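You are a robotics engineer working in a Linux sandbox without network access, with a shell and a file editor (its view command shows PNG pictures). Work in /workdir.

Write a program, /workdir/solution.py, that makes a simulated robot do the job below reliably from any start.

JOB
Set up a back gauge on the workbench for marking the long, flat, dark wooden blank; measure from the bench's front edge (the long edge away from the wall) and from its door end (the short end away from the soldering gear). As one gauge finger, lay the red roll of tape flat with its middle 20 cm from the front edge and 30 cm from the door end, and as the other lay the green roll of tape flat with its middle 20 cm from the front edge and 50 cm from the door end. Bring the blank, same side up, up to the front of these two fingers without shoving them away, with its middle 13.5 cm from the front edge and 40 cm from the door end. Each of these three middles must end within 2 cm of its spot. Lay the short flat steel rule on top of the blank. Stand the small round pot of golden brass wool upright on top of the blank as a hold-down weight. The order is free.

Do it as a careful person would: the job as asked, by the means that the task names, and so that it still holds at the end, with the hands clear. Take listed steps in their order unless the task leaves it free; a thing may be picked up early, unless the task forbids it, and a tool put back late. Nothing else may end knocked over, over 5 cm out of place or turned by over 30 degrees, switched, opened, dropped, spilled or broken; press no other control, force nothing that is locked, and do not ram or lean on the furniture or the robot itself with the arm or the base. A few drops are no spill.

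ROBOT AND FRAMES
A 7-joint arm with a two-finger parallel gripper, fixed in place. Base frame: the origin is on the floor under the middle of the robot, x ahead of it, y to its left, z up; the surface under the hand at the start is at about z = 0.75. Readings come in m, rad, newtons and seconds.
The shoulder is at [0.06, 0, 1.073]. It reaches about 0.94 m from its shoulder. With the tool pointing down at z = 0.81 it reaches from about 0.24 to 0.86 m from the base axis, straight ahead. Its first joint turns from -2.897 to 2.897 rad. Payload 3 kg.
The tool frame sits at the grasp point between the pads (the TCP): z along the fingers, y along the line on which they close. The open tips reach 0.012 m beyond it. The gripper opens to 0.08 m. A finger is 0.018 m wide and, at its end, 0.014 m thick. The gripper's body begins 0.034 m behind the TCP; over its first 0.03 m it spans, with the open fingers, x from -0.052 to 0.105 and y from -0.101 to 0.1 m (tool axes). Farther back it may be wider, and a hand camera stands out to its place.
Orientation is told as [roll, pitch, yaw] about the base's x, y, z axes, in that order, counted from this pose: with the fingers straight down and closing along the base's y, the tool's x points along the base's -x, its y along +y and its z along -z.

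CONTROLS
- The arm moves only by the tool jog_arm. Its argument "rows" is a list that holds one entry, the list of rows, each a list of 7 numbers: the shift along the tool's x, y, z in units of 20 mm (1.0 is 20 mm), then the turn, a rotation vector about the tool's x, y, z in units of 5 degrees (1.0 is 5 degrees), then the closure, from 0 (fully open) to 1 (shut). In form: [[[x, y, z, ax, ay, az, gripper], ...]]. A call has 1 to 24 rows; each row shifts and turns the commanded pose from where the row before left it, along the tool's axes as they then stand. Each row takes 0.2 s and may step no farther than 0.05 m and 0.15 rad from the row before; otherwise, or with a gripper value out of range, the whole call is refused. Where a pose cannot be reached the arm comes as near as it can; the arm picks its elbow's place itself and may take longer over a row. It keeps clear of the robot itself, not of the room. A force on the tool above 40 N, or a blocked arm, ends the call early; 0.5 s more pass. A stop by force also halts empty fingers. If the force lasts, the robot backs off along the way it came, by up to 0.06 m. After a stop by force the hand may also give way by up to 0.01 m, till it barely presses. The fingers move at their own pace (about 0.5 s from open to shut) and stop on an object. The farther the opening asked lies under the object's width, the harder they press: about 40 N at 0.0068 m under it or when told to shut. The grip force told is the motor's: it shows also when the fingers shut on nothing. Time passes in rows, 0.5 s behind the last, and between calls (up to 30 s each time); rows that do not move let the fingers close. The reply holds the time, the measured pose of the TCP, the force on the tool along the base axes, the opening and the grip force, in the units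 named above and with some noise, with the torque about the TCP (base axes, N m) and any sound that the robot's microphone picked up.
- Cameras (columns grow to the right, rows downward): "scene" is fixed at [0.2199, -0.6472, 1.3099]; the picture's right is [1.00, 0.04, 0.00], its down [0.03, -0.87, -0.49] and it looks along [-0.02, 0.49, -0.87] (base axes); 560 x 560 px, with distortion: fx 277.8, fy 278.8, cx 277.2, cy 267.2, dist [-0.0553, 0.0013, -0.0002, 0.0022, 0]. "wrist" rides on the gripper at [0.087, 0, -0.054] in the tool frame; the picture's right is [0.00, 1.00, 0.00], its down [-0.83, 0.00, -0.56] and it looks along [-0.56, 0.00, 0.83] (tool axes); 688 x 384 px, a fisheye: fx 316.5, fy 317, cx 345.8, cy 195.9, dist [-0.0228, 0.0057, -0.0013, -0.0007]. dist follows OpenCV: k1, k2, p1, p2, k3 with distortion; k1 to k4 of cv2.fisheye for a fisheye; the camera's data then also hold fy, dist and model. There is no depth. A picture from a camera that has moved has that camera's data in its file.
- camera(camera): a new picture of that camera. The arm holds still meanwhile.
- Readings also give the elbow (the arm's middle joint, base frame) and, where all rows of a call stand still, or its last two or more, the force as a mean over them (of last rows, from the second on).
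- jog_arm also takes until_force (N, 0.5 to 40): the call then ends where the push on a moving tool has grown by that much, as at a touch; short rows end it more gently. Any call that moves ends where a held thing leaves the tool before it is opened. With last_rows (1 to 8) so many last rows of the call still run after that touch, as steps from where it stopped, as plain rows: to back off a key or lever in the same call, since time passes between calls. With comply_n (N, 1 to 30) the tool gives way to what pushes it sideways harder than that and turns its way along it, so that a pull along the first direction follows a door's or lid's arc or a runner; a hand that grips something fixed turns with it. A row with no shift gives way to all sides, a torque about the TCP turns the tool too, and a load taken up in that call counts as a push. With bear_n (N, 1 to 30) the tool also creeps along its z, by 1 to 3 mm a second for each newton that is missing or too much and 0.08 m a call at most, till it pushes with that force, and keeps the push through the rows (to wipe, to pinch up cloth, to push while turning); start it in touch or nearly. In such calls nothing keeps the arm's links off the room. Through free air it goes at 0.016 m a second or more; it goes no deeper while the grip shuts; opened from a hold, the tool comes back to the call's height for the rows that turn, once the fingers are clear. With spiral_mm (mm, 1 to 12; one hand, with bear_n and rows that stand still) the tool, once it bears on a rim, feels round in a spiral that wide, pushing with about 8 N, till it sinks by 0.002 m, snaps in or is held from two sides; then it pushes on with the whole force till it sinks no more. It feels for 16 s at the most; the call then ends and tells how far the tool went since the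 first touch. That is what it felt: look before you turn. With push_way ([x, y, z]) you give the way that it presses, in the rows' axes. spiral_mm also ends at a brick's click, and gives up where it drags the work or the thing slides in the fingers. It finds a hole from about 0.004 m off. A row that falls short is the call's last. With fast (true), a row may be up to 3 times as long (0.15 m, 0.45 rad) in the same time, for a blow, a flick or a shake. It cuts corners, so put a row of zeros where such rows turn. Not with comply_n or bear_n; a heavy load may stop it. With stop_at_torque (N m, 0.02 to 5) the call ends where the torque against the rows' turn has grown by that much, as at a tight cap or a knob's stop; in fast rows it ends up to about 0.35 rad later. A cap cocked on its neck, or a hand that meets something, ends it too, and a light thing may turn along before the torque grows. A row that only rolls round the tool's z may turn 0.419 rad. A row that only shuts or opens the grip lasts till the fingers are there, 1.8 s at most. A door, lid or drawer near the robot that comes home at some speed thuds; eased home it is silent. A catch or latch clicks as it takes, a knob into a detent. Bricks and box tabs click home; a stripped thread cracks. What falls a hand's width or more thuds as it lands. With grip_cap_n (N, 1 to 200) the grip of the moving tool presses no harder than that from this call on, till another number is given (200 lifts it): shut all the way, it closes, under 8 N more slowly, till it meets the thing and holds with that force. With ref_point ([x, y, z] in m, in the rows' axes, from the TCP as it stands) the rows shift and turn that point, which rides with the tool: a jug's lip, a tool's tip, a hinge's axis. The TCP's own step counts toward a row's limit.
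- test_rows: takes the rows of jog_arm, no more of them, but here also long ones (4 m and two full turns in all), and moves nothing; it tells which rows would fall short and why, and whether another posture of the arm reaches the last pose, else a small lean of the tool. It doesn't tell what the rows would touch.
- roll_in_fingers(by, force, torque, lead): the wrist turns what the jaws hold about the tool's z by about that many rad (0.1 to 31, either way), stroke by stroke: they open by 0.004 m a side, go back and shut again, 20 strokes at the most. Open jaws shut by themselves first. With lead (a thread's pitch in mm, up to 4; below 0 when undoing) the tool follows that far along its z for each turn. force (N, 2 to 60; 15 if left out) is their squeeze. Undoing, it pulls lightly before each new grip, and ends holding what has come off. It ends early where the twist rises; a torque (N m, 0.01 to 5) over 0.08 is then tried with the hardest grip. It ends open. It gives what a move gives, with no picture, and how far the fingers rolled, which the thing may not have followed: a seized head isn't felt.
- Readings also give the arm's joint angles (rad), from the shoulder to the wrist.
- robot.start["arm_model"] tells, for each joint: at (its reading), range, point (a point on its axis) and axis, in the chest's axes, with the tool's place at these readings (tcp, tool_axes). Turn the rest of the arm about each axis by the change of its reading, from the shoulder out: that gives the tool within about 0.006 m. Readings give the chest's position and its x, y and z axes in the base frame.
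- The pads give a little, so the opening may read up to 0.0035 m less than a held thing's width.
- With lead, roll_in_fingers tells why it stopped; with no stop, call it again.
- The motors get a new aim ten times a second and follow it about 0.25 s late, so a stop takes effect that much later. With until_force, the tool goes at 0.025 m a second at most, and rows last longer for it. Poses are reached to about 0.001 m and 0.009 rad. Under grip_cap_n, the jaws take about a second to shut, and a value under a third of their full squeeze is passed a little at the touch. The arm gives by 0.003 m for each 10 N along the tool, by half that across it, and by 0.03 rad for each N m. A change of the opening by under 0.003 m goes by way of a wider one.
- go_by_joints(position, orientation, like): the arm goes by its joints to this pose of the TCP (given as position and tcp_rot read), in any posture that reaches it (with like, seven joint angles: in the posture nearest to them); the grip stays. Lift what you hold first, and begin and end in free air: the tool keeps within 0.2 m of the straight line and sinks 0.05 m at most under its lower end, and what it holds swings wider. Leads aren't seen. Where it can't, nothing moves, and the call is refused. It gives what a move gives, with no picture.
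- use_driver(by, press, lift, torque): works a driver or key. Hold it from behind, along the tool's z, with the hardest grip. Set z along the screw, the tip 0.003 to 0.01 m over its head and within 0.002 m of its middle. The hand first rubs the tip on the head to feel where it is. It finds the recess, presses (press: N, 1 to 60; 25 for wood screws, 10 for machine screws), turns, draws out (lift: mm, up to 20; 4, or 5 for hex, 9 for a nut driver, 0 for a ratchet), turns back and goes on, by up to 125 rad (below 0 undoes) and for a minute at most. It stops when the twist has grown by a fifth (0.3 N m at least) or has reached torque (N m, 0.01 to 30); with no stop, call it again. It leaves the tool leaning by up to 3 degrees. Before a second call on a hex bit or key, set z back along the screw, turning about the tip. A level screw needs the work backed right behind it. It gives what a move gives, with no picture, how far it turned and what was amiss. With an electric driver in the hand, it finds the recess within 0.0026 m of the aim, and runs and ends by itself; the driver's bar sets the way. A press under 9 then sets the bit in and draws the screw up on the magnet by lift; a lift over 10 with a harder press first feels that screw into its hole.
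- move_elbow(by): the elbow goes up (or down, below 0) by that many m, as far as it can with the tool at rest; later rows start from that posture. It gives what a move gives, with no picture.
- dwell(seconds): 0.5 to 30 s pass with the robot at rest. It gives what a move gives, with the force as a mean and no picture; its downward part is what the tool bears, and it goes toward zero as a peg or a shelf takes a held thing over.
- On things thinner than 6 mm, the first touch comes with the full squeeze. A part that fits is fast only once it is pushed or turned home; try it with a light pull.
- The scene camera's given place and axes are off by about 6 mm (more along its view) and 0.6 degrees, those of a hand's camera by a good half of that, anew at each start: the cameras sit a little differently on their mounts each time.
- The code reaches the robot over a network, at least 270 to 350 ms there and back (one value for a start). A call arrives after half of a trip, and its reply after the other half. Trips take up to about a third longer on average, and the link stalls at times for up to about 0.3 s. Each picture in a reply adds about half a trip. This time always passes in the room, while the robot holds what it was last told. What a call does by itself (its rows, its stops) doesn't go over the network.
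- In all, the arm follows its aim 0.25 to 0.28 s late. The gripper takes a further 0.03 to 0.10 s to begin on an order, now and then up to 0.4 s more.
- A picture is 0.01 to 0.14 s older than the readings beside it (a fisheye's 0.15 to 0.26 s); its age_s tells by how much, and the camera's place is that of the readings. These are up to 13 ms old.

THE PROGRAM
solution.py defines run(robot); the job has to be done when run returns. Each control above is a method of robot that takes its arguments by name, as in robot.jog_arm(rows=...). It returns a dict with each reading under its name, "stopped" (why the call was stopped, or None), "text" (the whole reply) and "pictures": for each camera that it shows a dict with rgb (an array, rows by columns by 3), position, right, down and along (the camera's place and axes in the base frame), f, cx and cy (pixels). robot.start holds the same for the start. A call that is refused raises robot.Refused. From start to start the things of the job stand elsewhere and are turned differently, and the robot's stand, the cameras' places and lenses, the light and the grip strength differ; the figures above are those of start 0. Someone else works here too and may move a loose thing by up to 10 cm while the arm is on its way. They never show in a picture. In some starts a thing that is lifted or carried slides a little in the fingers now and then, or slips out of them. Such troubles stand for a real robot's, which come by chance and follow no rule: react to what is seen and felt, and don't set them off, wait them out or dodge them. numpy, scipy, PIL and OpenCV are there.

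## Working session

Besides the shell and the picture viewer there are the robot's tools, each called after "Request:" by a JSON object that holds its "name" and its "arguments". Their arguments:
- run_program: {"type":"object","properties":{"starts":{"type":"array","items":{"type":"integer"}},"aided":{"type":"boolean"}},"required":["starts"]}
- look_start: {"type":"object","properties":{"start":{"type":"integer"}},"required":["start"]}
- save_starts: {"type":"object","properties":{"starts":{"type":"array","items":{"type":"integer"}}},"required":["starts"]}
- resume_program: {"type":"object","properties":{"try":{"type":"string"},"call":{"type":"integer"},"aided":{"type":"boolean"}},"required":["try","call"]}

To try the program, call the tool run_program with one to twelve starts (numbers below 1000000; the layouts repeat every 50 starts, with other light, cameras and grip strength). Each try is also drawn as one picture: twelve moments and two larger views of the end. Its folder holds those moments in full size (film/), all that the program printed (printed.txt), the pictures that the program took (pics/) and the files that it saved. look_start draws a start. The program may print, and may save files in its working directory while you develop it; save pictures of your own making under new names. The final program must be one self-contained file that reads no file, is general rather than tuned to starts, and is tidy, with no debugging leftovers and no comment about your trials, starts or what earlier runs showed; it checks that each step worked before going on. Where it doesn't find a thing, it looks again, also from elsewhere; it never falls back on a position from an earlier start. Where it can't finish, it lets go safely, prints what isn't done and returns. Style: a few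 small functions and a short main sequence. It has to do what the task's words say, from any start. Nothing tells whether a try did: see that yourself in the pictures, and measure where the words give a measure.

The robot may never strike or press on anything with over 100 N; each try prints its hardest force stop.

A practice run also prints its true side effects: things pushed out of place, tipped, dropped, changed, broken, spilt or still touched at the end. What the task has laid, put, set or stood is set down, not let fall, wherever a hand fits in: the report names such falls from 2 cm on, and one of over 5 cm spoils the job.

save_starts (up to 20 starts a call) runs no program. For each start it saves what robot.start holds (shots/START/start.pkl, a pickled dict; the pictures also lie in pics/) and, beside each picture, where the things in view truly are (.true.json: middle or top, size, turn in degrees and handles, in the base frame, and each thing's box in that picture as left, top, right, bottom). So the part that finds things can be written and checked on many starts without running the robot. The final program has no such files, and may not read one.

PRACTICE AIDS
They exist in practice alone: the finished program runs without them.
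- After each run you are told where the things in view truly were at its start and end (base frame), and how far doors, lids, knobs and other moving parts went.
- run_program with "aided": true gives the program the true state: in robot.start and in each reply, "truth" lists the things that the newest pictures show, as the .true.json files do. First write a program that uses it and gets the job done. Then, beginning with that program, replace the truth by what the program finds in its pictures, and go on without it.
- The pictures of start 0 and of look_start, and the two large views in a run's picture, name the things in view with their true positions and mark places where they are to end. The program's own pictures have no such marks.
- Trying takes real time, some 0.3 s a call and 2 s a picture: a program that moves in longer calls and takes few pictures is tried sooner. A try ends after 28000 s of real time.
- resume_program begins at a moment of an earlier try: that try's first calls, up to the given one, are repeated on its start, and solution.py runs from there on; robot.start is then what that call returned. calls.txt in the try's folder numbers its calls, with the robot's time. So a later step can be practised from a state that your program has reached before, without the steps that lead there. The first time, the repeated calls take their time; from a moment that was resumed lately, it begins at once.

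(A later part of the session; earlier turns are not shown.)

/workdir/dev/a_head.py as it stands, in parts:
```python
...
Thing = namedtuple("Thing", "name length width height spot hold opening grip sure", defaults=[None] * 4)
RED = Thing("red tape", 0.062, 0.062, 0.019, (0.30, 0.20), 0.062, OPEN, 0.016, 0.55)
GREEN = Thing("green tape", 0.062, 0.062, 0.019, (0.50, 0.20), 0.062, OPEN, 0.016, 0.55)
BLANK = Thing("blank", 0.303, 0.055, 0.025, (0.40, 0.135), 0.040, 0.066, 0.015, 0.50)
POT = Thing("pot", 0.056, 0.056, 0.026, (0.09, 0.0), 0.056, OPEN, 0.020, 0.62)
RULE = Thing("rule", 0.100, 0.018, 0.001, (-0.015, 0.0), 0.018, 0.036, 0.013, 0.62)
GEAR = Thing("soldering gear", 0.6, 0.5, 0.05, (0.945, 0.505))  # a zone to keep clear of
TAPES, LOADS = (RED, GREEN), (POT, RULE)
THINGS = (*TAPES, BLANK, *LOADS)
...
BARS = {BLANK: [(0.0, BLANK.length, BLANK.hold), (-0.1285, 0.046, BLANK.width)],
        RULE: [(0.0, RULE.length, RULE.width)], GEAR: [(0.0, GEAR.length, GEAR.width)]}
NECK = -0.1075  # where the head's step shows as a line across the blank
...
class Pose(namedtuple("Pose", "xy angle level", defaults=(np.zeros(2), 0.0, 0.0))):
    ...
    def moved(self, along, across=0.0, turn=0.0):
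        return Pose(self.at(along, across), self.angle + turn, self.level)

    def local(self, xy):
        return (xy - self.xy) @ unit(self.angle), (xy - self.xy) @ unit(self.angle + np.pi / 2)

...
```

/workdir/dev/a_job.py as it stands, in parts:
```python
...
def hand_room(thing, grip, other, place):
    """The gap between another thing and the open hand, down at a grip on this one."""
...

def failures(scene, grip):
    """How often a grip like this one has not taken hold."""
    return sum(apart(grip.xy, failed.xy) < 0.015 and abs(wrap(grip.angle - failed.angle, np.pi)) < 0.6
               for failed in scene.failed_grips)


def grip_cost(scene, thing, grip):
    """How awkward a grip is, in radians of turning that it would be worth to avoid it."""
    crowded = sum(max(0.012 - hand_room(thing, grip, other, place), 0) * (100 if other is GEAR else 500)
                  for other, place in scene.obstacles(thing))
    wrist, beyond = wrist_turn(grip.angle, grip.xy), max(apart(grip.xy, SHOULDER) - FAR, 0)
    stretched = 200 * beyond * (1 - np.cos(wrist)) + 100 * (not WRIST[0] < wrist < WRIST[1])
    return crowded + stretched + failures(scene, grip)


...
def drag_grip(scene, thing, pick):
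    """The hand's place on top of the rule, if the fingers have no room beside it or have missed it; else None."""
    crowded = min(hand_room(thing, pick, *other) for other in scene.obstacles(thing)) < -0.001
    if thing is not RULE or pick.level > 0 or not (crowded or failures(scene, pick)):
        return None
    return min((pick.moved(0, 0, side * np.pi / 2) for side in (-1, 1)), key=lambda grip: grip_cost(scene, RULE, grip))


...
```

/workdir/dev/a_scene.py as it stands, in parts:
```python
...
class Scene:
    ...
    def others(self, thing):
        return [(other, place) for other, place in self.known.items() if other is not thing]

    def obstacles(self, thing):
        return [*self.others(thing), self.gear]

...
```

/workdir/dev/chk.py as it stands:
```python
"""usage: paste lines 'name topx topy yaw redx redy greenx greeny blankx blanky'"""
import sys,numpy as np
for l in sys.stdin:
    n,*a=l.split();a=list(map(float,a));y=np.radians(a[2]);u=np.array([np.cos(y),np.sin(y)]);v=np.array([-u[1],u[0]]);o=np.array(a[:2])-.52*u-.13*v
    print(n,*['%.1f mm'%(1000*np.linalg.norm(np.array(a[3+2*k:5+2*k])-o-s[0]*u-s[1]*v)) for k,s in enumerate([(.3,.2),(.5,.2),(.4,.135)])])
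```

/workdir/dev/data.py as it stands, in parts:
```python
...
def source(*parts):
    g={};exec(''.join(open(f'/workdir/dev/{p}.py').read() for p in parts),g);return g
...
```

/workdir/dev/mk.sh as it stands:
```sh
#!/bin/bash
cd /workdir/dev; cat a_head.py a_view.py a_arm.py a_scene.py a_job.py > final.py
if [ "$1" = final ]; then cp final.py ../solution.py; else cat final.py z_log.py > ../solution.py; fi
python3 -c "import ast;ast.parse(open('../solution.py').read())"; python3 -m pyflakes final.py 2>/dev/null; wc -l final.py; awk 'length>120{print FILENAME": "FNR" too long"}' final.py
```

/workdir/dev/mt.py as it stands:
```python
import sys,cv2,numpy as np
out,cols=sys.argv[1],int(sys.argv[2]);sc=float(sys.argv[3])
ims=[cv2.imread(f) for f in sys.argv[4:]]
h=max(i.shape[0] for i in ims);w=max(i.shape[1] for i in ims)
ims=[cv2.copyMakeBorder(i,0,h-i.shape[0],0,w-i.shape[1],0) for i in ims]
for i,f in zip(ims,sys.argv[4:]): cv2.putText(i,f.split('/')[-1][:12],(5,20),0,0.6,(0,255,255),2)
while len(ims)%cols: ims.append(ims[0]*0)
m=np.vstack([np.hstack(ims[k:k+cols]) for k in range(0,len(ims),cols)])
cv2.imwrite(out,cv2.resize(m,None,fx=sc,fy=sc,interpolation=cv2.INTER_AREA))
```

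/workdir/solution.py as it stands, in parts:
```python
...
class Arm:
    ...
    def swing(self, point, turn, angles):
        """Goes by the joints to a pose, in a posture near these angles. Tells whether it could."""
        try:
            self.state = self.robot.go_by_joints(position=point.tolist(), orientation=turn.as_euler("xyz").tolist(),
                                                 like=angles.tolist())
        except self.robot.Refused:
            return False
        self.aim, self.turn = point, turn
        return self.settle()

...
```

Request:
{"name": "run_program", "arguments": {"starts": [40,41,42,43,44,45,46,47,48,49]}}

```text
start 40: the program ran to its end; ended at 399 s after 208 calls; force stops 0; side effects: none; picture: runs/046_start40/film.png
truly, at the start (base frame, m): insulating tape middle [0.336, 0.644, 0.759], turned 52.0 degrees; workbench front top [0.205, 0.46, 0.75], turned -45.0 degrees; insulating tape middle [0.247, 0.7, 0.759], turned -45.0 degrees; dark timber offcut middle [0.35, 0.194, 0.765], turned -45.0 degrees; steel rule middle [0.396, 0.58, 0.751], turned -45.0 degrees; brass wool tip cleaner middle [0.38, 0.53, 0.763], turned -137.0 degrees; player front panel middle [0.53, 0.562, 0.789], turned 40.0 degrees
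truly, at the end (base frame, m): insulating tape middle [0.097, 0.668, 0.759], turned 52.0 degrees; workbench front top [0.205, 0.46, 0.75], turned -45.0 degrees; insulating tape middle [0.241, 0.525, 0.759], turned -42.0 degrees; dark timber offcut middle [0.127, 0.553, 0.765], turned -43.0 degrees; steel rule middle [0.114, 0.562, 0.776], turned 137.0 degrees; brass wool tip cleaner middle [0.195, 0.49, 0.788], turned -122.0 degrees; desoldering pump middle [0.246, 0.848, 0.759], turned 10.0 degrees; pump release button middle [0.264, 0.851, 0.771], slid to -0.0 (shut 0.0, open 0.002); pump plunger middle [0.287, 0.855, 0.763], slid to 0.034 (shut 0.0, open 0.036); tweezers leg middle [0.392, 0.76, 0.755], turned to -0.0 degrees (shut 0.0, open 4.0); steel tweezers middle [0.385, 0.751, 0.751], turned -128.0 degrees; blown fuse middle [0.366, 0.819, 0.756], turned 31.0 degrees; switcher chip middle [0.388, 0.84, 0.756], turned 31.0 degrees
truly, parts that move: meter dial turns from 0 (shut) to 180 (open) degrees: 90 at the start, 90 to 90 on the way, 90 at the end; tweezers leg turns from 0 (shut) to 4 (open) degrees: -0 at the start, -0 to -0 on the way, -0 at the end; pump plunger slides from 0 (shut) to 36 (open) mm: 34 at the start, 34 to 34 on the way, 34 at the end; pump release button slides from 0 (shut) to 2 (open) mm: -0 at the start, -0 to -0 on the way, -0 at the end; narrow ribbon cable turns from -12 (shut) to 80 (open) degrees: 2 at the start, 2 to 2 on the way, 2 at the end; wide ribbon cable turns from -12 (shut) to 80 (open) degrees: -0 at the start, -0 to -0 on the way, -0 at the end; volume shaft turns from 0 (shut) to 270 (open) degrees: 0 at the start, 0 to 0 on the way, 0 at the end

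start 41: the program ran to its end; ended at 312 s after 159 calls; force stops 0; side effects: none; picture: runs/046_start41/film.png
truly, at the start (base frame, m): insulating tape middle [0.67, 0.17, 0.759], turned -90.0 degrees; workbench front top [0.47, 0.13, 0.75], turned -90.0 degrees; insulating tape middle [0.68, 0.257, 0.759], turned -149.0 degrees; dark timber offcut middle [0.492, -0.321, 0.765], turned -90.0 degrees; steel rule middle [0.69, 0.08, 0.751], turned -90.0 degrees; brass wool tip cleaner middle [0.7, 0.071, 0.764], turned 164.0 degrees; desoldering pump middle [0.773, 0.375, 0.759], turned -35.0 degrees
truly, at the end (base frame, m): insulating tape middle [0.541, 0.351, 0.759], turned -90.0 degrees; workbench front top [0.47, 0.13, 0.75], turned -90.0 degrees; insulating tape middle [0.543, 0.152, 0.759], turned -150.0 degrees; dark timber offcut middle [0.482, 0.25, 0.765], turned -88.0 degrees; steel rule middle [0.48, 0.265, 0.776], turned 92.0 degrees; brass wool tip cleaner middle [0.482, 0.158, 0.788], turned 166.0 degrees; desoldering pump middle [0.773, 0.375, 0.759], turned -35.0 degrees; pump release button middle [0.789, 0.364, 0.771], slid to -0.0 (shut 0.0, open 0.002); pump plunger middle [0.808, 0.351, 0.763], slid to 0.034 (shut 0.0, open 0.036); tweezers leg middle [0.814, 0.209, 0.755], turned to -0.0 degrees (shut 0.0, open 4.0); steel tweezers middle [0.803, 0.208, 0.751], turned -173.0 degrees; blown fuse middle [0.838, 0.269, 0.756], turned -14.0 degrees; switcher chip middle [0.868, 0.269, 0.756], turned -14.0 degrees; red test probe middle [0.846, 0.154, 0.755], turned -155.0 degrees
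truly, parts that move: meter dial turns from 0 (shut) to 180 (open) degrees: 90 at the start, 90 to 90 on the way, 90 at the end; tweezers leg turns from 0 (shut) to 4 (open) degrees: -0 at the start, -0 to -0 on the way, -0 at the end; pump plunger slides from 0 (shut) to 36 (open) mm: 34 at the start, 34 to 34 on the way, 34 at the end; pump release button slides from 0 (shut) to 2 (open) mm: -0 at the start, -0 to -0 on the way, -0 at the end; narrow ribbon cable turns from -12 (shut) to 80 (open) degrees: 2 at the start, 2 to 2 on the way, 2 at the end; wide ribbon cable turns from -12 (shut) to 80 (open) degrees: -0 at the start, -0 to -0 on the way, -0 at the end; top grey drawer unit drawer slides from 0 (shut) to 455 (open) mm: 0 at the start, 0 to 0 on the way, 0 at the end

start 42: the program ran to its end; ended at 409 s after 217 calls; force stops 0; side effects: none; picture: runs/046_start42/film.png
truly, at the start (base frame, m): insulating tape middle [0.67, 0.22, 0.759], turned -90.0 degrees; workbench front top [0.47, 0.18, 0.75], turned -90.0 degrees; insulating tape middle [0.67, 0.32, 0.759], turned -90.0 degrees; dark timber offcut middle [0.406, 0.011, 0.765], turned -90.0 degrees; steel rule middle [0.69, 0.13, 0.751], turned -90.0 degrees; brass wool tip cleaner middle [0.623, 0.101, 0.763], turned 7.0 degrees; soldering iron middle [0.718, -0.305, 0.789], turned 0.0 degrees; solder reel middle [0.686, -0.378, 0.761], turned 0.0 degrees; iron stand middle [0.729, -0.305, 0.779], turned -90.0 degrees
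truly, at the end (base frame, m): insulating tape middle [0.543, 0.402, 0.759], turned -90.0 degrees; workbench front top [0.47, 0.18, 0.75], turned -90.0 degrees; insulating tape middle [0.542, 0.201, 0.759], turned -90.0 degrees; dark timber offcut middle [0.482, 0.299, 0.765], turned -88.0 degrees; steel rule middle [0.479, 0.313, 0.776], turned -88.0 degrees; brass wool tip cleaner middle [0.488, 0.207, 0.788], turned 17.0 degrees; desoldering pump middle [0.773, 0.425, 0.759], turned -35.0 degrees; pump release button middle [0.789, 0.414, 0.771], slid to -0.0 (shut 0.0, open 0.002); pump plunger middle [0.808, 0.401, 0.763], slid to 0.034 (shut 0.0, open 0.036); tweezers leg middle [0.814, 0.26, 0.755], turned to -0.0 degrees (shut 0.0, open 4.0); steel tweezers middle [0.803, 0.258, 0.751], turned -173.0 degrees; blown fuse middle [0.838, 0.32, 0.756], turned -14.0 degrees; switcher chip middle [0.868, 0.319, 0.756], turned -14.0 degrees; red test probe middle [0.846, 0.204, 0.755], turned -155.0 degrees
truly, parts that move: meter dial turns from 0 (shut) to 180 (open) degrees: 90 at the start, 90 to 90 on the way, 90 at the end; tweezers leg turns from 0 (shut) to 4 (open) degrees: -0 at the start, -0 to -0 on the way, -0 at the end; pump plunger slides from 0 (shut) to 36 (open) mm: 34 at the start, 34 to 34 on the way, 34 at the end; pump release button slides from 0 (shut) to 2 (open) mm: -0 at the start, -0 to -0 on the way, -0 at the end; narrow ribbon cable turns from -12 (shut) to 80 (open) degrees: 2 at the start, 2 to 2 on the way, 2 at the end; wide ribbon cable turns from -12 (shut) to 80 (open) degrees: -0 at the start, -0 to -0 on the way, -0 at the end

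start 43: the program ran to its end; ended at 354 s after 181 calls; force stops 0; side effects: none; picture: runs/046_start43/film.png
truly, at the start (base frame, m): insulating tape middle [0.339, 0.645, 0.759], turned 131.0 degrees; workbench front top [0.205, 0.46, 0.75], turned -45.0 degrees; insulating tape middle [0.247, 0.7, 0.759], turned -45.0 degrees; dark timber offcut middle [0.524, 0.175, 0.765], turned -45.0 degrees; steel rule middle [0.396, 0.58, 0.751], turned -45.0 degrees; brass wool tip cleaner middle [0.42, 0.574, 0.764], turned -116.0 degrees; player front panel middle [0.53, 0.562, 0.789], turned 40.0 degrees; large cross screwdriver middle [0.529, 0.495, 0.795], turned -133.0 degrees; player top cover middle [0.606, 0.507, 0.765], turned -50.0 degrees; red lead plug middle [0.52, 0.65, 0.789], turned -68.0 degrees; black lead plug middle [0.513, 0.666, 0.789], turned -68.0 degrees; white vape middle [0.662, 0.518, 0.791], turned -31.0 degrees; soldering iron middle [0.723, 0.292, 0.789], turned 45.0 degrees; oval cap middle [0.645, 0.578, 0.792], turned -67.0 degrees; meter dial middle [0.553, 0.683, 0.796], turned to 90.0 degrees (shut 0.0, open 180.0)
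truly, at the end (base frame, m): insulating tape middle [0.1, 0.667, 0.759], turned 126.0 degrees; workbench front top [0.205, 0.46, 0.75], turned -45.0 degrees; insulating tape middle [0.239, 0.526, 0.759], turned -45.0 degrees; dark timber offcut middle [0.129, 0.552, 0.765], turned -43.0 degrees; steel rule middle [0.115, 0.561, 0.776], turned 137.0 degrees; brass wool tip cleaner middle [0.196, 0.489, 0.788], turned -100.0 degrees; desoldering pump middle [0.246, 0.848, 0.759], turned 10.0 degrees; pump release button middle [0.265, 0.851, 0.771], slid to -0.0 (shut 0.0, open 0.002); pump plunger middle [0.287, 0.855, 0.763], slid to 0.034 (shut 0.0, open 0.036); tweezers leg middle [0.392, 0.759, 0.755], turned to -0.0 degrees (shut 0.0, open 4.0); steel tweezers middle [0.385, 0.751, 0.751], turned -128.0 degrees; blown fuse middle [0.367, 0.819, 0.756], turned 31.0 degrees; switcher chip middle [0.388, 0.84, 0.756], turned 31.0 degrees
truly, parts that move: meter dial turns from 0 (shut) to 180 (open) degrees: 90 at the start, 90 to 90 on the way, 90 at the end; tweezers leg turns from 0 (shut) to 4 (open) degrees: -0 at the start, -0 to -0 on the way, -0 at the end; pump release button slides from 0 (shut) to 2 (open) mm: -0 at the start, -0 to -0 on the way, -0 at the end; pump plunger slides from 0 (shut) to 36 (open) mm: 34 at the start, 34 to 34 on the way, 34 at the end; narrow ribbon cable turns from -12 (shut) to 80 (open) degrees: 2 at the start, 2 to 2 on the way, 2 at the end

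start 44: the program ran to its end; ended at 305 s after 161 calls; force stops 0; side effects: none; picture: runs/046_start44/film.png
truly, at the start (base frame, m): insulating tape middle [0.72, 0.22, 0.759], turned -90.0 degrees; workbench front top [0.52, 0.18, 0.75], turned -90.0 degrees; insulating tape middle [0.691, 0.308, 0.759], turned 155.0 degrees; dark timber offcut middle [0.414, -0.031, 0.765], turned -90.0 degrees; steel rule middle [0.74, 0.13, 0.751], turned -90.0 degrees; brass wool tip cleaner middle [0.75, 0.102, 0.764], turned 58.0 degrees
truly, at the end (base frame, m): insulating tape middle [0.59, 0.402, 0.759], turned -91.0 degrees; workbench front top [0.52, 0.18, 0.75], turned -90.0 degrees; insulating tape middle [0.586, 0.201, 0.759], turned 154.0 degrees; dark timber offcut middle [0.53, 0.301, 0.765], turned -89.0 degrees; steel rule middle [0.529, 0.317, 0.776], turned 90.0 degrees; brass wool tip cleaner middle [0.529, 0.208, 0.788], turned 63.0 degrees; desoldering pump middle [0.823, 0.425, 0.759], turned -35.0 degrees; pump release button middle [0.839, 0.414, 0.771], slid to -0.0 (shut 0.0, open 0.002); pump plunger middle [0.858, 0.401, 0.763], slid to 0.034 (shut 0.0, open 0.036); tweezers leg middle [0.864, 0.259, 0.755], turned to -0.0 degrees (shut 0.0, open 4.0); steel tweezers middle [0.853, 0.258, 0.751], turned -173.0 degrees; blown fuse middle [0.888, 0.319, 0.756], turned -14.0 degrees; switcher chip middle [0.918, 0.319, 0.756], turned -14.0 degrees; red test probe middle [0.896, 0.204, 0.755], turned -155.0 degrees
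truly, parts that move: tweezers leg turns from 0 (shut) to 4 (open) degrees: -0 at the start, -0 to -0 on the way, -0 at the end; pump plunger slides from 0 (shut) to 36 (open) mm: 34 at the start, 34 to 34 on the way, 34 at the end; pump release button slides from 0 (shut) to 2 (open) mm: -0 at the start, -0 to -0 on the way, -0 at the end; meter dial turns from 0 (shut) to 180 (open) degrees: 90 at the start, 90 to 90 on the way, 90 at the end; narrow ribbon cable turns from -12 (shut) to 80 (open) degrees: 2 at the start, 2 to 2 on the way, 2 at the end; wide ribbon cable turns from -12 (shut) to 80 (open) degrees: -0 at the start, -0 to -0 on the way, -0 at the end; volume shaft turns from 0 (shut) to 270 (open) degrees: 0 at the start, 0 to 0 on the way, 0 at the end

start 45: the program ran to its end; ended at 393 s after 207 calls; force stops 0; side effects: none; picture: runs/046_start45/film.png
truly, at the start (base frame, m): insulating tape middle [0.354, 0.665, 0.759], turned -45.0 degrees; workbench front top [0.24, 0.495, 0.75], turned -45.0 degrees; insulating tape middle [0.262, 0.715, 0.759], turned -44.0 degrees; dark timber offcut middle [0.534, 0.157, 0.765], turned -45.0 degrees; steel rule middle [0.431, 0.615, 0.751], turned -45.0 degrees; brass wool tip cleaner middle [0.408, 0.598, 0.764], turned 44.0 degrees; player front panel middle [0.565, 0.597, 0.789], turned 40.0 degrees; large cross screwdriver middle [0.564, 0.531, 0.795], turned -133.0 degrees; red lead plug middle [0.555, 0.685, 0.789], turned -68.0 degrees; player top cover middle [0.641, 0.542, 0.765], turned -50.0 degrees; black lead plug middle [0.548, 0.702, 0.789], turned -68.0 degrees; meter dial middle [0.588, 0.718, 0.796], turned to 90.0 degrees (shut 0.0, open 180.0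)
truly, at the end (base frame, m): insulating tape middle [0.134, 0.703, 0.759], turned -45.0 degrees; workbench front top [0.24, 0.495, 0.75], turned -45.0 degrees; insulating tape middle [0.276, 0.563, 0.759], turned -45.0 degrees; dark timber offcut middle [0.163, 0.588, 0.765], turned -42.0 degrees; steel rule middle [0.151, 0.597, 0.776], turned 138.0 degrees; brass wool tip cleaner middle [0.229, 0.524, 0.788], turned 51.0 degrees; desoldering pump middle [0.281, 0.883, 0.759], turned 10.0 degrees; pump release button middle [0.3, 0.886, 0.771], slid to -0.0 (shut 0.0, open 0.002); pump plunger middle [0.323, 0.89, 0.763], slid to 0.034 (shut 0.0, open 0.036); tweezers leg middle [0.428, 0.795, 0.755], turned to -0.0 degrees (shut 0.0, open 4.0); steel tweezers middle [0.421, 0.786, 0.751], turned -128.0 degrees; blown fuse middle [0.402, 0.854, 0.756], turned 31.0 degrees; switcher chip middle [0.423, 0.875, 0.756], turned 31.0 degrees; red test probe middle [0.489, 0.778, 0.755], turned -110.0 degrees
truly, parts that move: meter dial turns from 0 (shut) to 180 (open) degrees: 90 at the start, 90 to 90 on the way, 90 at the end; tweezers leg turns from 0 (shut) to 4 (open) degrees: -0 at the start, -0 to -0 on the way, -0 at the end; pump plunger slides from 0 (shut) to 36 (open) mm: 34 at the start, 34 to 34 on the way, 34 at the end; pump release button slides from 0 (shut) to 2 (open) mm: -0 at the start, -0 to -0 on the way, -0 at the end; narrow ribbon cable turns from -12 (shut) to 80 (open) degrees: 2 at the start, 2 to 2 on the way, 2 at the end; wide ribbon cable turns from -12 (shut) to 80 (open) degrees: -0 at the start, -0 to -0 on the way, -0 at the end; volume shaft turns from 0 (shut) to 270 (open) degrees: 0 at the start, 0 to 0 on the way, 0 at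 the end; top grey drawer unit drawer slides from 0 (shut) to 455 (open) mm: 0 at the start, 0 to 0 on the way, 0 at the end

start 46: the program ran to its end; ended at 306 s after 161 calls; force stops 0; side effects: none; picture: runs/046_start46/film.png
truly, at the start (base frame, m): insulating tape middle [0.318, 0.7, 0.759], turned -45.0 degrees; workbench front top [0.205, 0.53, 0.75], turned -45.0 degrees; insulating tape middle [0.247, 0.771, 0.759], turned -45.0 degrees; dark timber offcut middle [0.563, 0.292, 0.765], turned -45.0 degrees; steel rule middle [0.396, 0.651, 0.751], turned -45.0 degrees; brass wool tip cleaner middle [0.378, 0.655, 0.764], turned 129.0 degrees; soldering iron middle [0.723, 0.362, 0.789], turned 45.0 degrees; solder reel middle [0.752, 0.288, 0.761], turned 45.0 degrees; iron stand middle [0.731, 0.371, 0.779], turned -45.0 degrees; iron cord middle [0.822, 0.225, 0.755]
truly, at the end (base frame, m): insulating tape middle [0.098, 0.737, 0.759], turned -45.0 degrees; workbench front top [0.205, 0.53, 0.75], turned -45.0 degrees; insulating tape middle [0.241, 0.596, 0.759], turned -45.0 degrees; dark timber offcut middle [0.128, 0.623, 0.765], turned -43.0 degrees; steel rule middle [0.117, 0.631, 0.776], turned 137.0 degrees; brass wool tip cleaner middle [0.196, 0.558, 0.788], turned 127.0 degrees; desoldering pump middle [0.246, 0.918, 0.759], turned 10.0 degrees; pump release button middle [0.265, 0.922, 0.771], slid to -0.0 (shut 0.0, open 0.002); pump plunger middle [0.287, 0.926, 0.763], slid to 0.034 (shut 0.0, open 0.036); tweezers leg middle [0.392, 0.83, 0.755], turned to -0.0 degrees (shut 0.0, open 4.0); steel tweezers middle [0.385, 0.821, 0.751], turned -128.0 degrees; blown fuse middle [0.367, 0.889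, 0.756], turned 31.0 degrees; switcher chip middle [0.388, 0.911, 0.756], turned 31.0 degrees; red test probe middle [0.454, 0.813, 0.755], turned -110.0 degrees
truly, parts that move: tweezers leg turns from 0 (shut) to 4 (open) degrees: -0 at the start, -0 to -0 on the way, -0 at the end; meter dial turns from 0 (shut) to 180 (open) degrees: 90 at the start, 90 to 90 on the way, 90 at the end; pump plunger slides from 0 (shut) to 36 (open) mm: 34 at the start, 34 to 34 on the way, 34 at the end; pump release button slides from 0 (shut) to 2 (open) mm: -0 at the start, -0 to -0 on the way, -0 at the end; narrow ribbon cable turns from -12 (shut) to 80 (open) degrees: 2 at the start, 2 to 2 on the way, 2 at the end; wide ribbon cable turns from -12 (shut) to 80 (open) degrees: -0 at the start, -0 to -0 on the way, -0 at the end; volume shaft turns from 0 (shut) to 270 (open) degrees: 0 at the start, 0 to 0 on the way, 0 at the end

start 47: the program ran to its end; ended at 375 s after 196 calls; force stops 0; side effects: none; picture: runs/046_start47/film.png
truly, at the start (base frame, m): insulating tape middle [0.318, 0.629, 0.759], turned -45.0 degrees; workbench front top [0.205, 0.46, 0.75], turned -45.0 degrees; insulating tape middle [0.251, 0.685, 0.759], turned -27.0 degrees; dark timber offcut middle [0.457, 0.199, 0.765], turned -45.0 degrees; steel rule middle [0.336, 0.694, 0.751], turned -41.0 degrees; brass wool tip cleaner middle [0.406, 0.591, 0.763], turned 70.0 degrees; desoldering pump middle [0.246, 0.848, 0.759], turned 10.0 degrees
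truly, at the end (base frame, m): insulating tape middle [0.096, 0.668, 0.759], turned -45.0 degrees; workbench front top [0.205, 0.46, 0.75], turned -45.0 degrees; insulating tape middle [0.238, 0.528, 0.759], turned -27.0 degrees; dark timber offcut middle [0.127, 0.552, 0.765], turned -43.0 degrees; steel rule middle [0.116, 0.561, 0.776], turned -43.0 degrees; brass wool tip cleaner middle [0.196, 0.487, 0.788], turned 87.0 degrees; desoldering pump middle [0.246, 0.848, 0.759], turned 10.0 degrees; pump release button middle [0.264, 0.851, 0.771], slid to -0.0 (shut 0.0, open 0.002); tweezers leg middle [0.385, 0.751, 0.755], turned to -0.0 degrees (shut 0.0, open 4.0); pump plunger middle [0.287, 0.855, 0.763], slid to 0.034 (shut 0.0, open 0.036); steel tweezers middle [0.378, 0.743, 0.751], turned -129.0 degrees; blown fuse middle [0.366, 0.819, 0.756], turned 31.0 degrees; switcher chip middle [0.388, 0.84, 0.756], turned 31.0 degrees
truly, parts that move: meter dial turns from 0 (shut) to 180 (open) degrees: 90 at the start, 90 to 90 on the way, 90 at the end; tweezers leg turns from 0 (shut) to 4 (open) degrees: -0 at the start, -0 to 4.2 on the way, -0 at the end; pump plunger slides from 0 (shut) to 36 (open) mm: 34 at the start, 34 to 34 on the way, 34 at the end; pump release button slides from 0 (shut) to 2 (open) mm: -0 at the start, -0 to -0 on the way, -0 at the end; narrow ribbon cable turns from -12 (shut) to 80 (open) degrees: 2 at the start, 2 to 2 on the way, 2 at the end; wide ribbon cable turns from -12 (shut) to 80 (open) degrees: -0 at the start, -0 to -0 on the way, -0 at the end

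start 48: the program ran to its end; ended at 386 s after 201 calls; force stops 1, the hardest at 40 N; side effects: none; picture: runs/046_start48/film.png
truly, at the start (base frame, m): insulating tape middle [0.321, 0.656, 0.759], turned 31.0 degrees; workbench front top [0.205, 0.46, 0.75], turned -45.0 degrees; insulating tape middle [0.247, 0.7, 0.759], turned -45.0 degrees; dark timber offcut middle [0.349, 0.238, 0.765], turned -45.0 degrees; steel rule middle [0.396, 0.58, 0.751], turned -45.0 degrees; brass wool tip cleaner middle [0.44, 0.551, 0.764], turned 37.0 degrees
truly, at the end (base frame, m): insulating tape middle [0.096, 0.67, 0.759], turned 31.0 degrees; workbench front top [0.205, 0.46, 0.75], turned -45.0 degrees; insulating tape middle [0.238, 0.528, 0.759], turned -45.0 degrees; dark timber offcut middle [0.127, 0.554, 0.765], turned -43.0 degrees; steel rule middle [0.114, 0.562, 0.776], turned -43.0 degrees; brass wool tip cleaner middle [0.188, 0.494, 0.788], turned 50.0 degrees; desoldering pump middle [0.246, 0.848, 0.759], turned 10.0 degrees; pump release button middle [0.264, 0.851, 0.771], slid to -0.0 (shut 0.0, open 0.002); pump plunger middle [0.287, 0.855, 0.763], slid to 0.034 (shut 0.0, open 0.036); tweezers leg middle [0.392, 0.76, 0.755], turned to -0.0 degrees (shut 0.0, open 4.0); steel tweezers middle [0.385, 0.751, 0.751], turned -128.0 degrees; blown fuse middle [0.366, 0.819, 0.756], turned 31.0 degrees; switcher chip middle [0.388, 0.84, 0.756], turned 31.0 degrees
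truly, parts that move: tweezers leg turns from 0 (shut) to 4 (open) degrees: -0 at the start, -0 to -0 on the way, -0 at the end; pump plunger slides from 0 (shut) to 36 (open) mm: 34 at the start, 34 to 34 on the way, 34 at the end; pump release button slides from 0 (shut) to 2 (open) mm: -0 at the start, -0 to -0 on the way, -0 at the end; meter dial turns from 0 (shut) to 180 (open) degrees: 90 at the start, 90 to 90 on the way, 90 at the end; narrow ribbon cable turns from -12 (shut) to 80 (open) degrees: 2 at the start, 2 to 2 on the way, 2 at the end; select button slides from 0 (shut) to 2 (open) mm: -0 at the start, -0 to -0 on the way, -0 at the end; wide ribbon cable turns from -12 (shut) to 80 (open) degrees: -0 at the start, -0 to -0 on the way, -0 at the end

start 49: the program ran to its end; ended at 303 s after 158 calls; force stops 0; side effects: none; picture: runs/046_start49/film.png
truly, at the start (base frame, m): insulating tape middle [0.389, 0.629, 0.759], turned -45.0 degrees; workbench front top [0.276, 0.46, 0.75], turned -45.0 degrees; insulating tape middle [0.301, 0.685, 0.759], turned -136.0 degrees; dark timber offcut middle [0.299, 0.342, 0.765], turned -45.0 degrees; steel rule middle [0.466, 0.58, 0.751], turned -45.0 degrees; brass wool tip cleaner middle [0.425, 0.505, 0.763], turned 51.0 degrees
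truly, at the end (base frame, m): insulating tape middle [0.17, 0.669, 0.759], turned -45.0 degrees; workbench front top [0.276, 0.46, 0.75], turned -45.0 degrees; insulating tape middle [0.312, 0.527, 0.759], turned -136.0 degrees; dark timber offcut middle [0.201, 0.553, 0.765], turned -43.0 degrees; steel rule middle [0.188, 0.56, 0.776], turned 137.0 degrees; brass wool tip cleaner middle [0.269, 0.486, 0.788], turned 53.0 degrees; desoldering pump middle [0.316, 0.848, 0.759], turned 10.0 degrees; pump release button middle [0.335, 0.851, 0.771], slid to -0.0 (shut 0.0, open 0.002); pump plunger middle [0.358, 0.855, 0.763], slid to 0.034 (shut 0.0, open 0.036); tweezers leg middle [0.463, 0.76, 0.755], turned to -0.0 degrees (shut 0.0, open 4.0); steel tweezers middle [0.456, 0.751, 0.751], turned -128.0 degrees; blown fuse middle [0.437, 0.819, 0.756], turned 31.0 degrees; switcher chip middle [0.458, 0.84, 0.756], turned 31.0 degrees; red test probe middle [0.524, 0.743, 0.755], turned -110.0 degrees
truly, parts that move: tweezers leg turns from 0 (shut) to 4 (open) degrees: -0 at the start, -0 to -0 on the way, -0 at the end; pump release button slides from 0 (shut) to 2 (open) mm: -0 at the start, -0 to -0 on the way, -0 at the end; pump plunger slides from 0 (shut) to 36 (open) mm: 34 at the start, 34 to 34 on the way, 34 at the end; meter dial turns from 0 (shut) to 180 (open) degrees: 90 at the start, 90 to 90 on the way, 90 at the end; narrow ribbon cable turns from -12 (shut) to 80 (open) degrees: 2 at the start, 2 to 2 on the way, 2 at the end; wide ribbon cable turns from -12 (shut) to 80 (open) degrees: -0 at the start, -0 to -0 on the way, -0 at the end
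```

```bash
cd /workdir/dev; cp -r ../runs/046_* ../keep/; cp ../solution.py v046_solution.py; python3 chk.py <<'EOF'
40 0.205 0.46 -45 0.097 0.668 0.241 0.525 0.127 0.553
41 0.47 0.13 -90 0.541 0.351 0.543 0.152 0.482 0.25
42 0.47 0.18 -90 0.543 0.402 0.542 0.201 0.482 0.299
43 0.205 0.46 -45 0.1 0.667 0.239 0.526 0.129 0.552
44 0.52 0.18 -90 0.59 0.402 0.586 0.201 0.53 0.301
45 0.24 0.495 -45 0.134 0.703 0.276 0.563 0.163 0.588
46 0.205 0.53 -45 0.098 0.737 0.241 0.596 0.128 0.623
47 0.205 0.46 -45 0.096 0.668 0.238 0.528 0.127 0.552
48 0.205 0.46 -45 0.096 0.67 0.238 0.528 0.127 0.554
49 0.276 0.46 -45 0.17 0.669 0.312 0.527 0.201 0.553
EOF
wc -c ../runs/046_*/printed.txt | tail -1; tail -n 95 ../runs/046_start47/calls.txt | tr '\n' ';' | sed 's/jog_arm/j/g; s/go_by_joints/G/g; s/camera/C/g' | cut -c1-1500; ls ../runs/046_start47/pics/*wrist.png | tail -22 | xargs -n1 basename | tr '\n' ' '
```

```text
40 3.5 mm 1.5 mm 5.7 mm
41 1.4 mm 3.6 mm 7.0 mm
42 3.6 mm 2.2 mm 7.1 mm
43 2.2 mm 2.7 mm 6.4 mm
44 2.0 mm 4.1 mm 5.1 mm
45 2.9 mm 4.4 mm 6.3 mm
46 2.2 mm 2.4 mm 6.3 mm
47 4.2 mm 5.0 mm 4.9 mm
48 5.7 mm 5.0 mm 6.5 mm
49 3.9 mm 3.4 mm 7.8 mm
0 total
102 184.4 s G;103 185.6 s j;104 185.9 s C;105 187.3 s j;106 188.5 s j;107 191.1 s j;108 192.8 s j;109 194.3 s j;110 198.7 s j;111 203.9 s j;112 206.4 s j;113 207.4 s j;114 208.6 s j;115 210.2 s j;116 211.4 s j;117 214.1 s G;118 214.4 s C;119 219.1 s G;120 219.3 s C;121 221.1 s G;122 221.4 s C;123 227.8 s G;124 228.1 s C;125 232.1 s G;126 232.3 s C;127 241.3 s G;128 241.6 s C;129 246.6 s G;130 246.9 s C;131 253.9 s G;132 254.2 s C;133 256.4 s G;134 257.6 s j;135 257.9 s C;136 260.2 s j;137 263.6 s j;138 264.8 s j;139 269.3 s j;140 270.3 s j;141 272.5 s j;142 274.1 s j;143 276.1 s j;144 277.5 s j;145 280.9 s G;146 281.2 s C;147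 285.2 s G;148 285.5 s C;149 287.7 s G;150 288.9 s j;151 289.2 s C;152 291.7 s j;153 292.8 s j;154 294.0 s j;155 298.4 s j;156 299.4 s j;157 302.4 s j;158 304.5 s j;159 305.9 s j;160 307.8 s G;161 308.1 s C;162 312.9 s G;163 313.2 s C;164 315.6 s G;165 316.9 s j;166 317.2 s C;167 319.8 s j;168 321.0 s j;169 322.2 s j;170 326.8 s j;171 327.8 s j;172 329.9 s j;173 330.9 s j;174 332.2 s j;175 335.6 s j;176 336.6 s j;177 339.0 s j;178 340.0 s j;179 341.3 s j;180 343.1 s j;181 344.8 s j;182 348.0 s G;183 348.3 s C;184 352.8 s G;185 353.1 s C;186 357.4 s G;187 357.7 s C;188 359.8 s G;189 360.1 s C;190 363.7 s G;191 364.0 s C;192 368.7 s G;193 369.0 s C;194 370.6 s G;195 370.9 s C;196 374.8 s j;
145_wrist.png 147_wrist.png 149_wrist.png 152_wrist.png 154_wrist.png 157_wrist.png 159_wrist.png 161_wrist.png 165_wrist.png 177_wrist.png 180_wrist.png 183_wrist.png 194_wrist.png 196_wrist.png 199_wrist.png 218_wrist.png 220_wrist.png 223_wrist.png 225_wrist.png 227_wrist.png 229_wrist.png 231_wrist.png 
```

View /workdir/runs/046_start47/film.png

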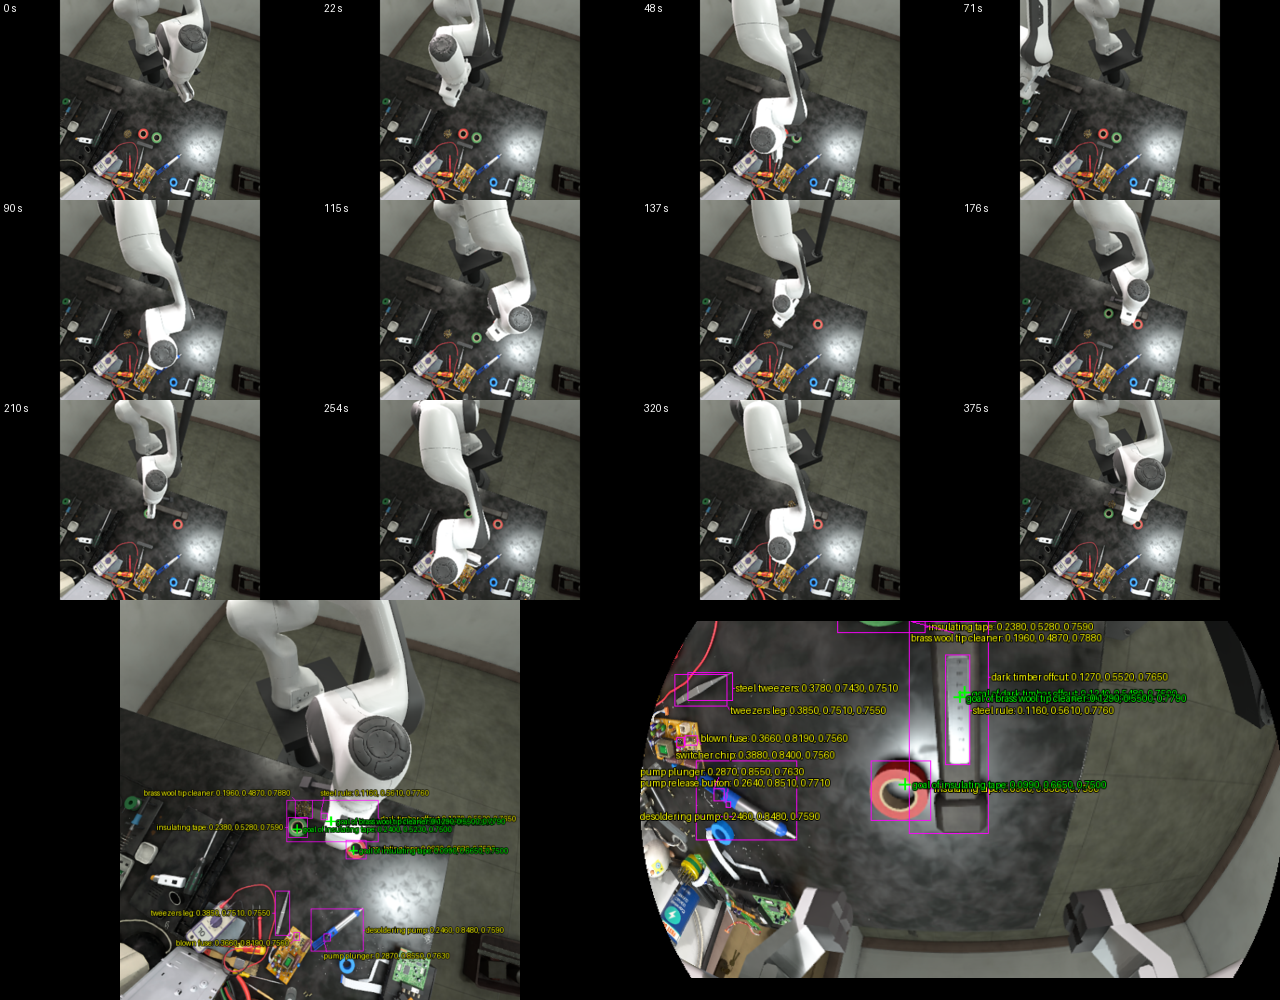

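```bash
cd /workdir/runs/046_start47/pics; python3 /workdir/dev/mt.py /workdir/dev/m.png 2 0.9 165_wrist.png 183_wrist.png 196_wrist.png 199_wrist.png
```

```text
(no output)
```

View /workdir/dev/m.png

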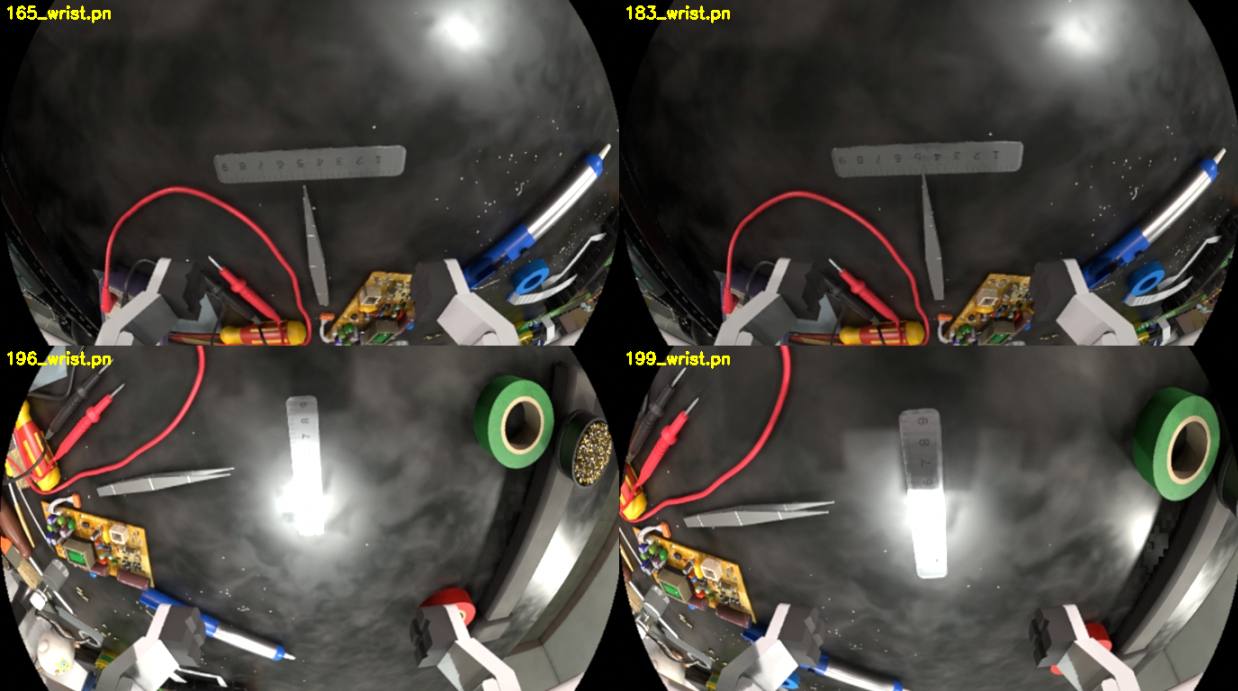

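```bash
cd /workdir/dev; python3 - <<'EOF'
h=open('a_head.py').read()
h=h.replace('''GEAR = Thing("soldering gear", 0.6, 0.5, 0.05, (0.945, 0.505))  # a zone to keep clear of
''','''GEAR = Thing("soldering gear", 0.6, 0.5, 0.05, (0.945, 0.505))  # this and the next are zones to keep clear of
TOOLS = Thing("small tools at the back", 0.56, 0.35, 0.012, (0.28, 0.57))
''')
h=h.replace('''        RULE: [(0.0, RULE.length, RULE.width)], GEAR: [(0.0, GEAR.length, GEAR.width)]}''','''        **{bar: [(0.0, bar.length, bar.width)] for bar in (RULE, GEAR, TOOLS)}}''')
open('a_head.py','w').write(h)
s=open('a_scene.py').read()
assert 'return [*self.others(thing), self.gear]' in s
s=s.replace('return [*self.others(thing), self.gear]','return [*self.others(thing), self.gear, (TOOLS, self.bench.moved(*TOOLS.spot))]')
open('a_scene.py','w').write(s)
j=open('a_job.py').read()
assert '(100 if other is GEAR else 500)' in j
j=j.replace('(100 if other is GEAR else 500)','(500 if other in THINGS else 100)')
open('a_job.py','w').write(j)
EOF
./mk.sh; cat > t33.py <<'EOF'
from data import *
old={};exec(open('v046_solution.py').read(),old);new=source('a_head','a_view','a_arm','a_scene','a_job')
def plan(g,Bxy,ang,things,name):
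    P=g['Pose'];B=P(np.array(Bxy),np.radians(ang));sc=g['Scene'].__new__(g['Scene']);sc.bench=B;sc.failed_grips=[];sc.misses=[]
    base=dict(RED=(.3,.2,0),GREEN=(.5,.2,0),BLANK=(.4,.139,2),POT=(.49,.142,0,.025));base.update(things)
    sc.known={g[n]:B.moved(v[0],v[1],np.radians(v[2]))._replace(level=v[3] if len(v)>3 else 0.) for n,v in base.items()}
    T=g[name];done={g[n] for n in ('RED','GREEN','BLANK','POT') if n not in things};th,goal=g['next_move'](sc,done,T);pick,place=g['plan_grips'](sc,th,goal)
    d=g['drag_grip'](sc,th,pick)
    return '%s %s lift %.3f'%(th.name[:3],'drag (%.2f %.2f)'%B.local(g['parking'](sc,th).xy) if d else 'hd %4.0f'%np.degrees(g['wrap'](pick.angle-B.angle)),g['safe_level'](sc,th,sc.known[th],0.12))
S=dict(RED=(.48,.33,0),GREEN=(.38,.33,0),BLANK=(.85,.1,0),POT=(.58,.34,0))
for Bxy,ang in (((-0.255,0.736),-45),((0.34,0.70),-90)):
  for things,name in [(dict(RULE=r),'RULE') for r in ((.57,.35,0),(.447,.388,4),(.543,.375,6),(.55,.36,0),(.57,.36,90),(.5,.37,45))]+[(dict(POT=p),'POT') for p in ((.585,.38,0),(.56,.36,0),(.53,.37,0),(.6,.33,0))]+[(S,'RED'),({**S,'RED':(.47,.36,0)},'RED'),({**S,'RED':(.3,.2,0),'GREEN':(.385,.37,0)},'GREEN')]:
    print(name,things[name],'|',plan(old,Bxy,ang,things,name),'|',plan(new,Bxy,ang,things,name))
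EOF
python3 t33.py
```

```text
884 final.py
RULE (0.57, 0.35, 0) | rul hd    0 lift 0.028 | rul hd    0 lift 0.028
RULE (0.447, 0.388, 4) | rul hd -176 lift 0.012 | rul drag (0.45 0.34) lift 0.024
RULE (0.543, 0.375, 6) | rul hd    6 lift 0.028 | rul drag (0.51 0.34) lift 0.028
RULE (0.55, 0.36, 0) | rul hd    0 lift 0.028 | rul hd    0 lift 0.028
RULE (0.57, 0.36, 90) | rul drag (0.51 0.34) lift 0.028 | rul drag (0.63 0.12) lift 0.028
RULE (0.5, 0.37, 45) | rul hd -135 lift 0.012 | rul drag (0.49 0.34) lift 0.024
POT (0.585, 0.38, 0) | pot hd    0 lift 0.021 | pot hd    0 lift 0.024
POT (0.56, 0.36, 0) | pot hd   15 lift 0.021 | pot hd    0 lift 0.024
POT (0.53, 0.37, 0) | pot hd  135 lift 0.021 | pot hd   90 lift 0.024
POT (0.6, 0.33, 0) | pot hd    0 lift 0.062 | pot hd    0 lift 0.062
RED (0.48, 0.33, 0) | red hd  150 lift 0.012 | red hd  150 lift 0.012
RED (0.47, 0.36, 0) | red hd  150 lift 0.012 | red hd   75 lift 0.024
GREEN (0.385, 0.37, 0) | gre hd  165 lift 0.012 | gre hd   90 lift 0.024
RULE (0.57, 0.35, 0) | rul hd    0 lift 0.028 | rul hd    0 lift 0.028
RULE (0.447, 0.388, 4) | rul hd -176 lift 0.012 | rul drag (0.45 0.34) lift 0.024
RULE (0.543, 0.375, 6) | rul hd    6 lift 0.028 | rul drag (0.51 0.34) lift 0.028
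RULE (0.55, 0.36, 0) | rul hd    0 lift 0.028 | rul hd    0 lift 0.028
RULE (0.57, 0.36, 90) | rul drag (0.51 0.34) lift 0.028 | rul drag (0.63 0.12) lift 0.028
RULE (0.5, 0.37, 45) | rul hd -135 lift 0.012 | rul drag (0.49 0.34) lift 0.024
POT (0.585, 0.38, 0) | pot hd    0 lift 0.021 | pot hd    0 lift 0.024
POT (0.56, 0.36, 0) | pot hd   15 lift 0.021 | pot hd    0 lift 0.024
POT (0.53, 0.37, 0) | pot hd  135 lift 0.021 | pot hd   90 lift 0.024
POT (0.6, 0.33, 0) | pot hd    0 lift 0.062 | pot hd    0 lift 0.062
RED (0.48, 0.33, 0) | red hd  150 lift 0.012 | red hd  150 lift 0.012
RED (0.47, 0.36, 0) | red hd  150 lift 0.012 | red hd   75 lift 0.024
GREEN (0.385, 0.37, 0) | gre hd  165 lift 0.012 | gre hd   90 lift 0.024
```

```bash
cd /workdir/dev; python3 - <<'EOF'
s=open('a_scene.py').read()
s=s.replace('return [*self.others(thing), self.gear, (TOOLS, self.bench.moved(*TOOLS.spot))]','return [*self.others(thing), self.gear]')
open('a_scene.py','w').write(s)
j=open('a_job.py').read()
old='''    crowded = sum(max(0.012 - hand_room(thing, grip, other, place), 0) * (500 if other in THINGS else 100)
                  for other, place in scene.obstacles(thing))
'''
assert old in j
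j=j.replace(old,'''    crowded = sum(max(0.012 - gap, 0) * (500 if other in THINGS else 100)
                  for other, gap in hand_rooms(scene, thing, grip).items())
''')
old='''    crowded = min(hand_room(thing, pick, *other) for other in scene.obstacles(thing)) < -0.001
'''
assert old in j
j=j.replace(old,'''    crowded = min(hand_rooms(scene, thing, pick).values()) < -0.001
''')
j=j.replace('''def failures(scene, grip):''','''def hand_rooms(scene, thing, grip):
    """That gap for each other thing and each zone."""
    around = [*scene.obstacles(thing), (TOOLS, scene.bench.moved(*TOOLS.spot))]
    return {other: hand_room(thing, grip, other, place) for other, place in around}


def failures(scene, grip):''')
open('a_job.py','w').write(j)
h=open('a_head.py').read()
h=h.replace('# this and the next are zones to keep clear of','# a zone to keep clear of').replace('0.012, (0.28, 0.57))\n','0.012, (0.28, 0.57))  # a zone to keep the fingers out of\n')
open('a_head.py','w').write(h)
EOF
./mk.sh; python3 t33.py | head -13
```

```text
890 final.py
RULE (0.57, 0.35, 0) | rul hd    0 lift 0.028 | rul hd    0 lift 0.028
RULE (0.447, 0.388, 4) | rul hd -176 lift 0.012 | rul drag (0.45 0.34) lift 0.012
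RULE (0.543, 0.375, 6) | rul hd    6 lift 0.028 | rul drag (0.51 0.34) lift 0.028
RULE (0.55, 0.36, 0) | rul hd    0 lift 0.028 | rul hd    0 lift 0.028
RULE (0.57, 0.36, 90) | rul drag (0.51 0.34) lift 0.028 | rul drag (0.51 0.34) lift 0.028
RULE (0.5, 0.37, 45) | rul hd -135 lift 0.012 | rul drag (0.49 0.34) lift 0.012
POT (0.585, 0.38, 0) | pot hd    0 lift 0.021 | pot hd    0 lift 0.021
POT (0.56, 0.36, 0) | pot hd   15 lift 0.021 | pot hd    0 lift 0.021
POT (0.53, 0.37, 0) | pot hd  135 lift 0.021 | pot hd   90 lift 0.021
POT (0.6, 0.33, 0) | pot hd    0 lift 0.062 | pot hd    0 lift 0.062
RED (0.48, 0.33, 0) | red hd  150 lift 0.012 | red hd  150 lift 0.012
RED (0.47, 0.36, 0) | red hd  150 lift 0.012 | red hd   75 lift 0.012
GREEN (0.385, 0.37, 0) | gre hd  165 lift 0.012 | gre hd   90 lift 0.012
```

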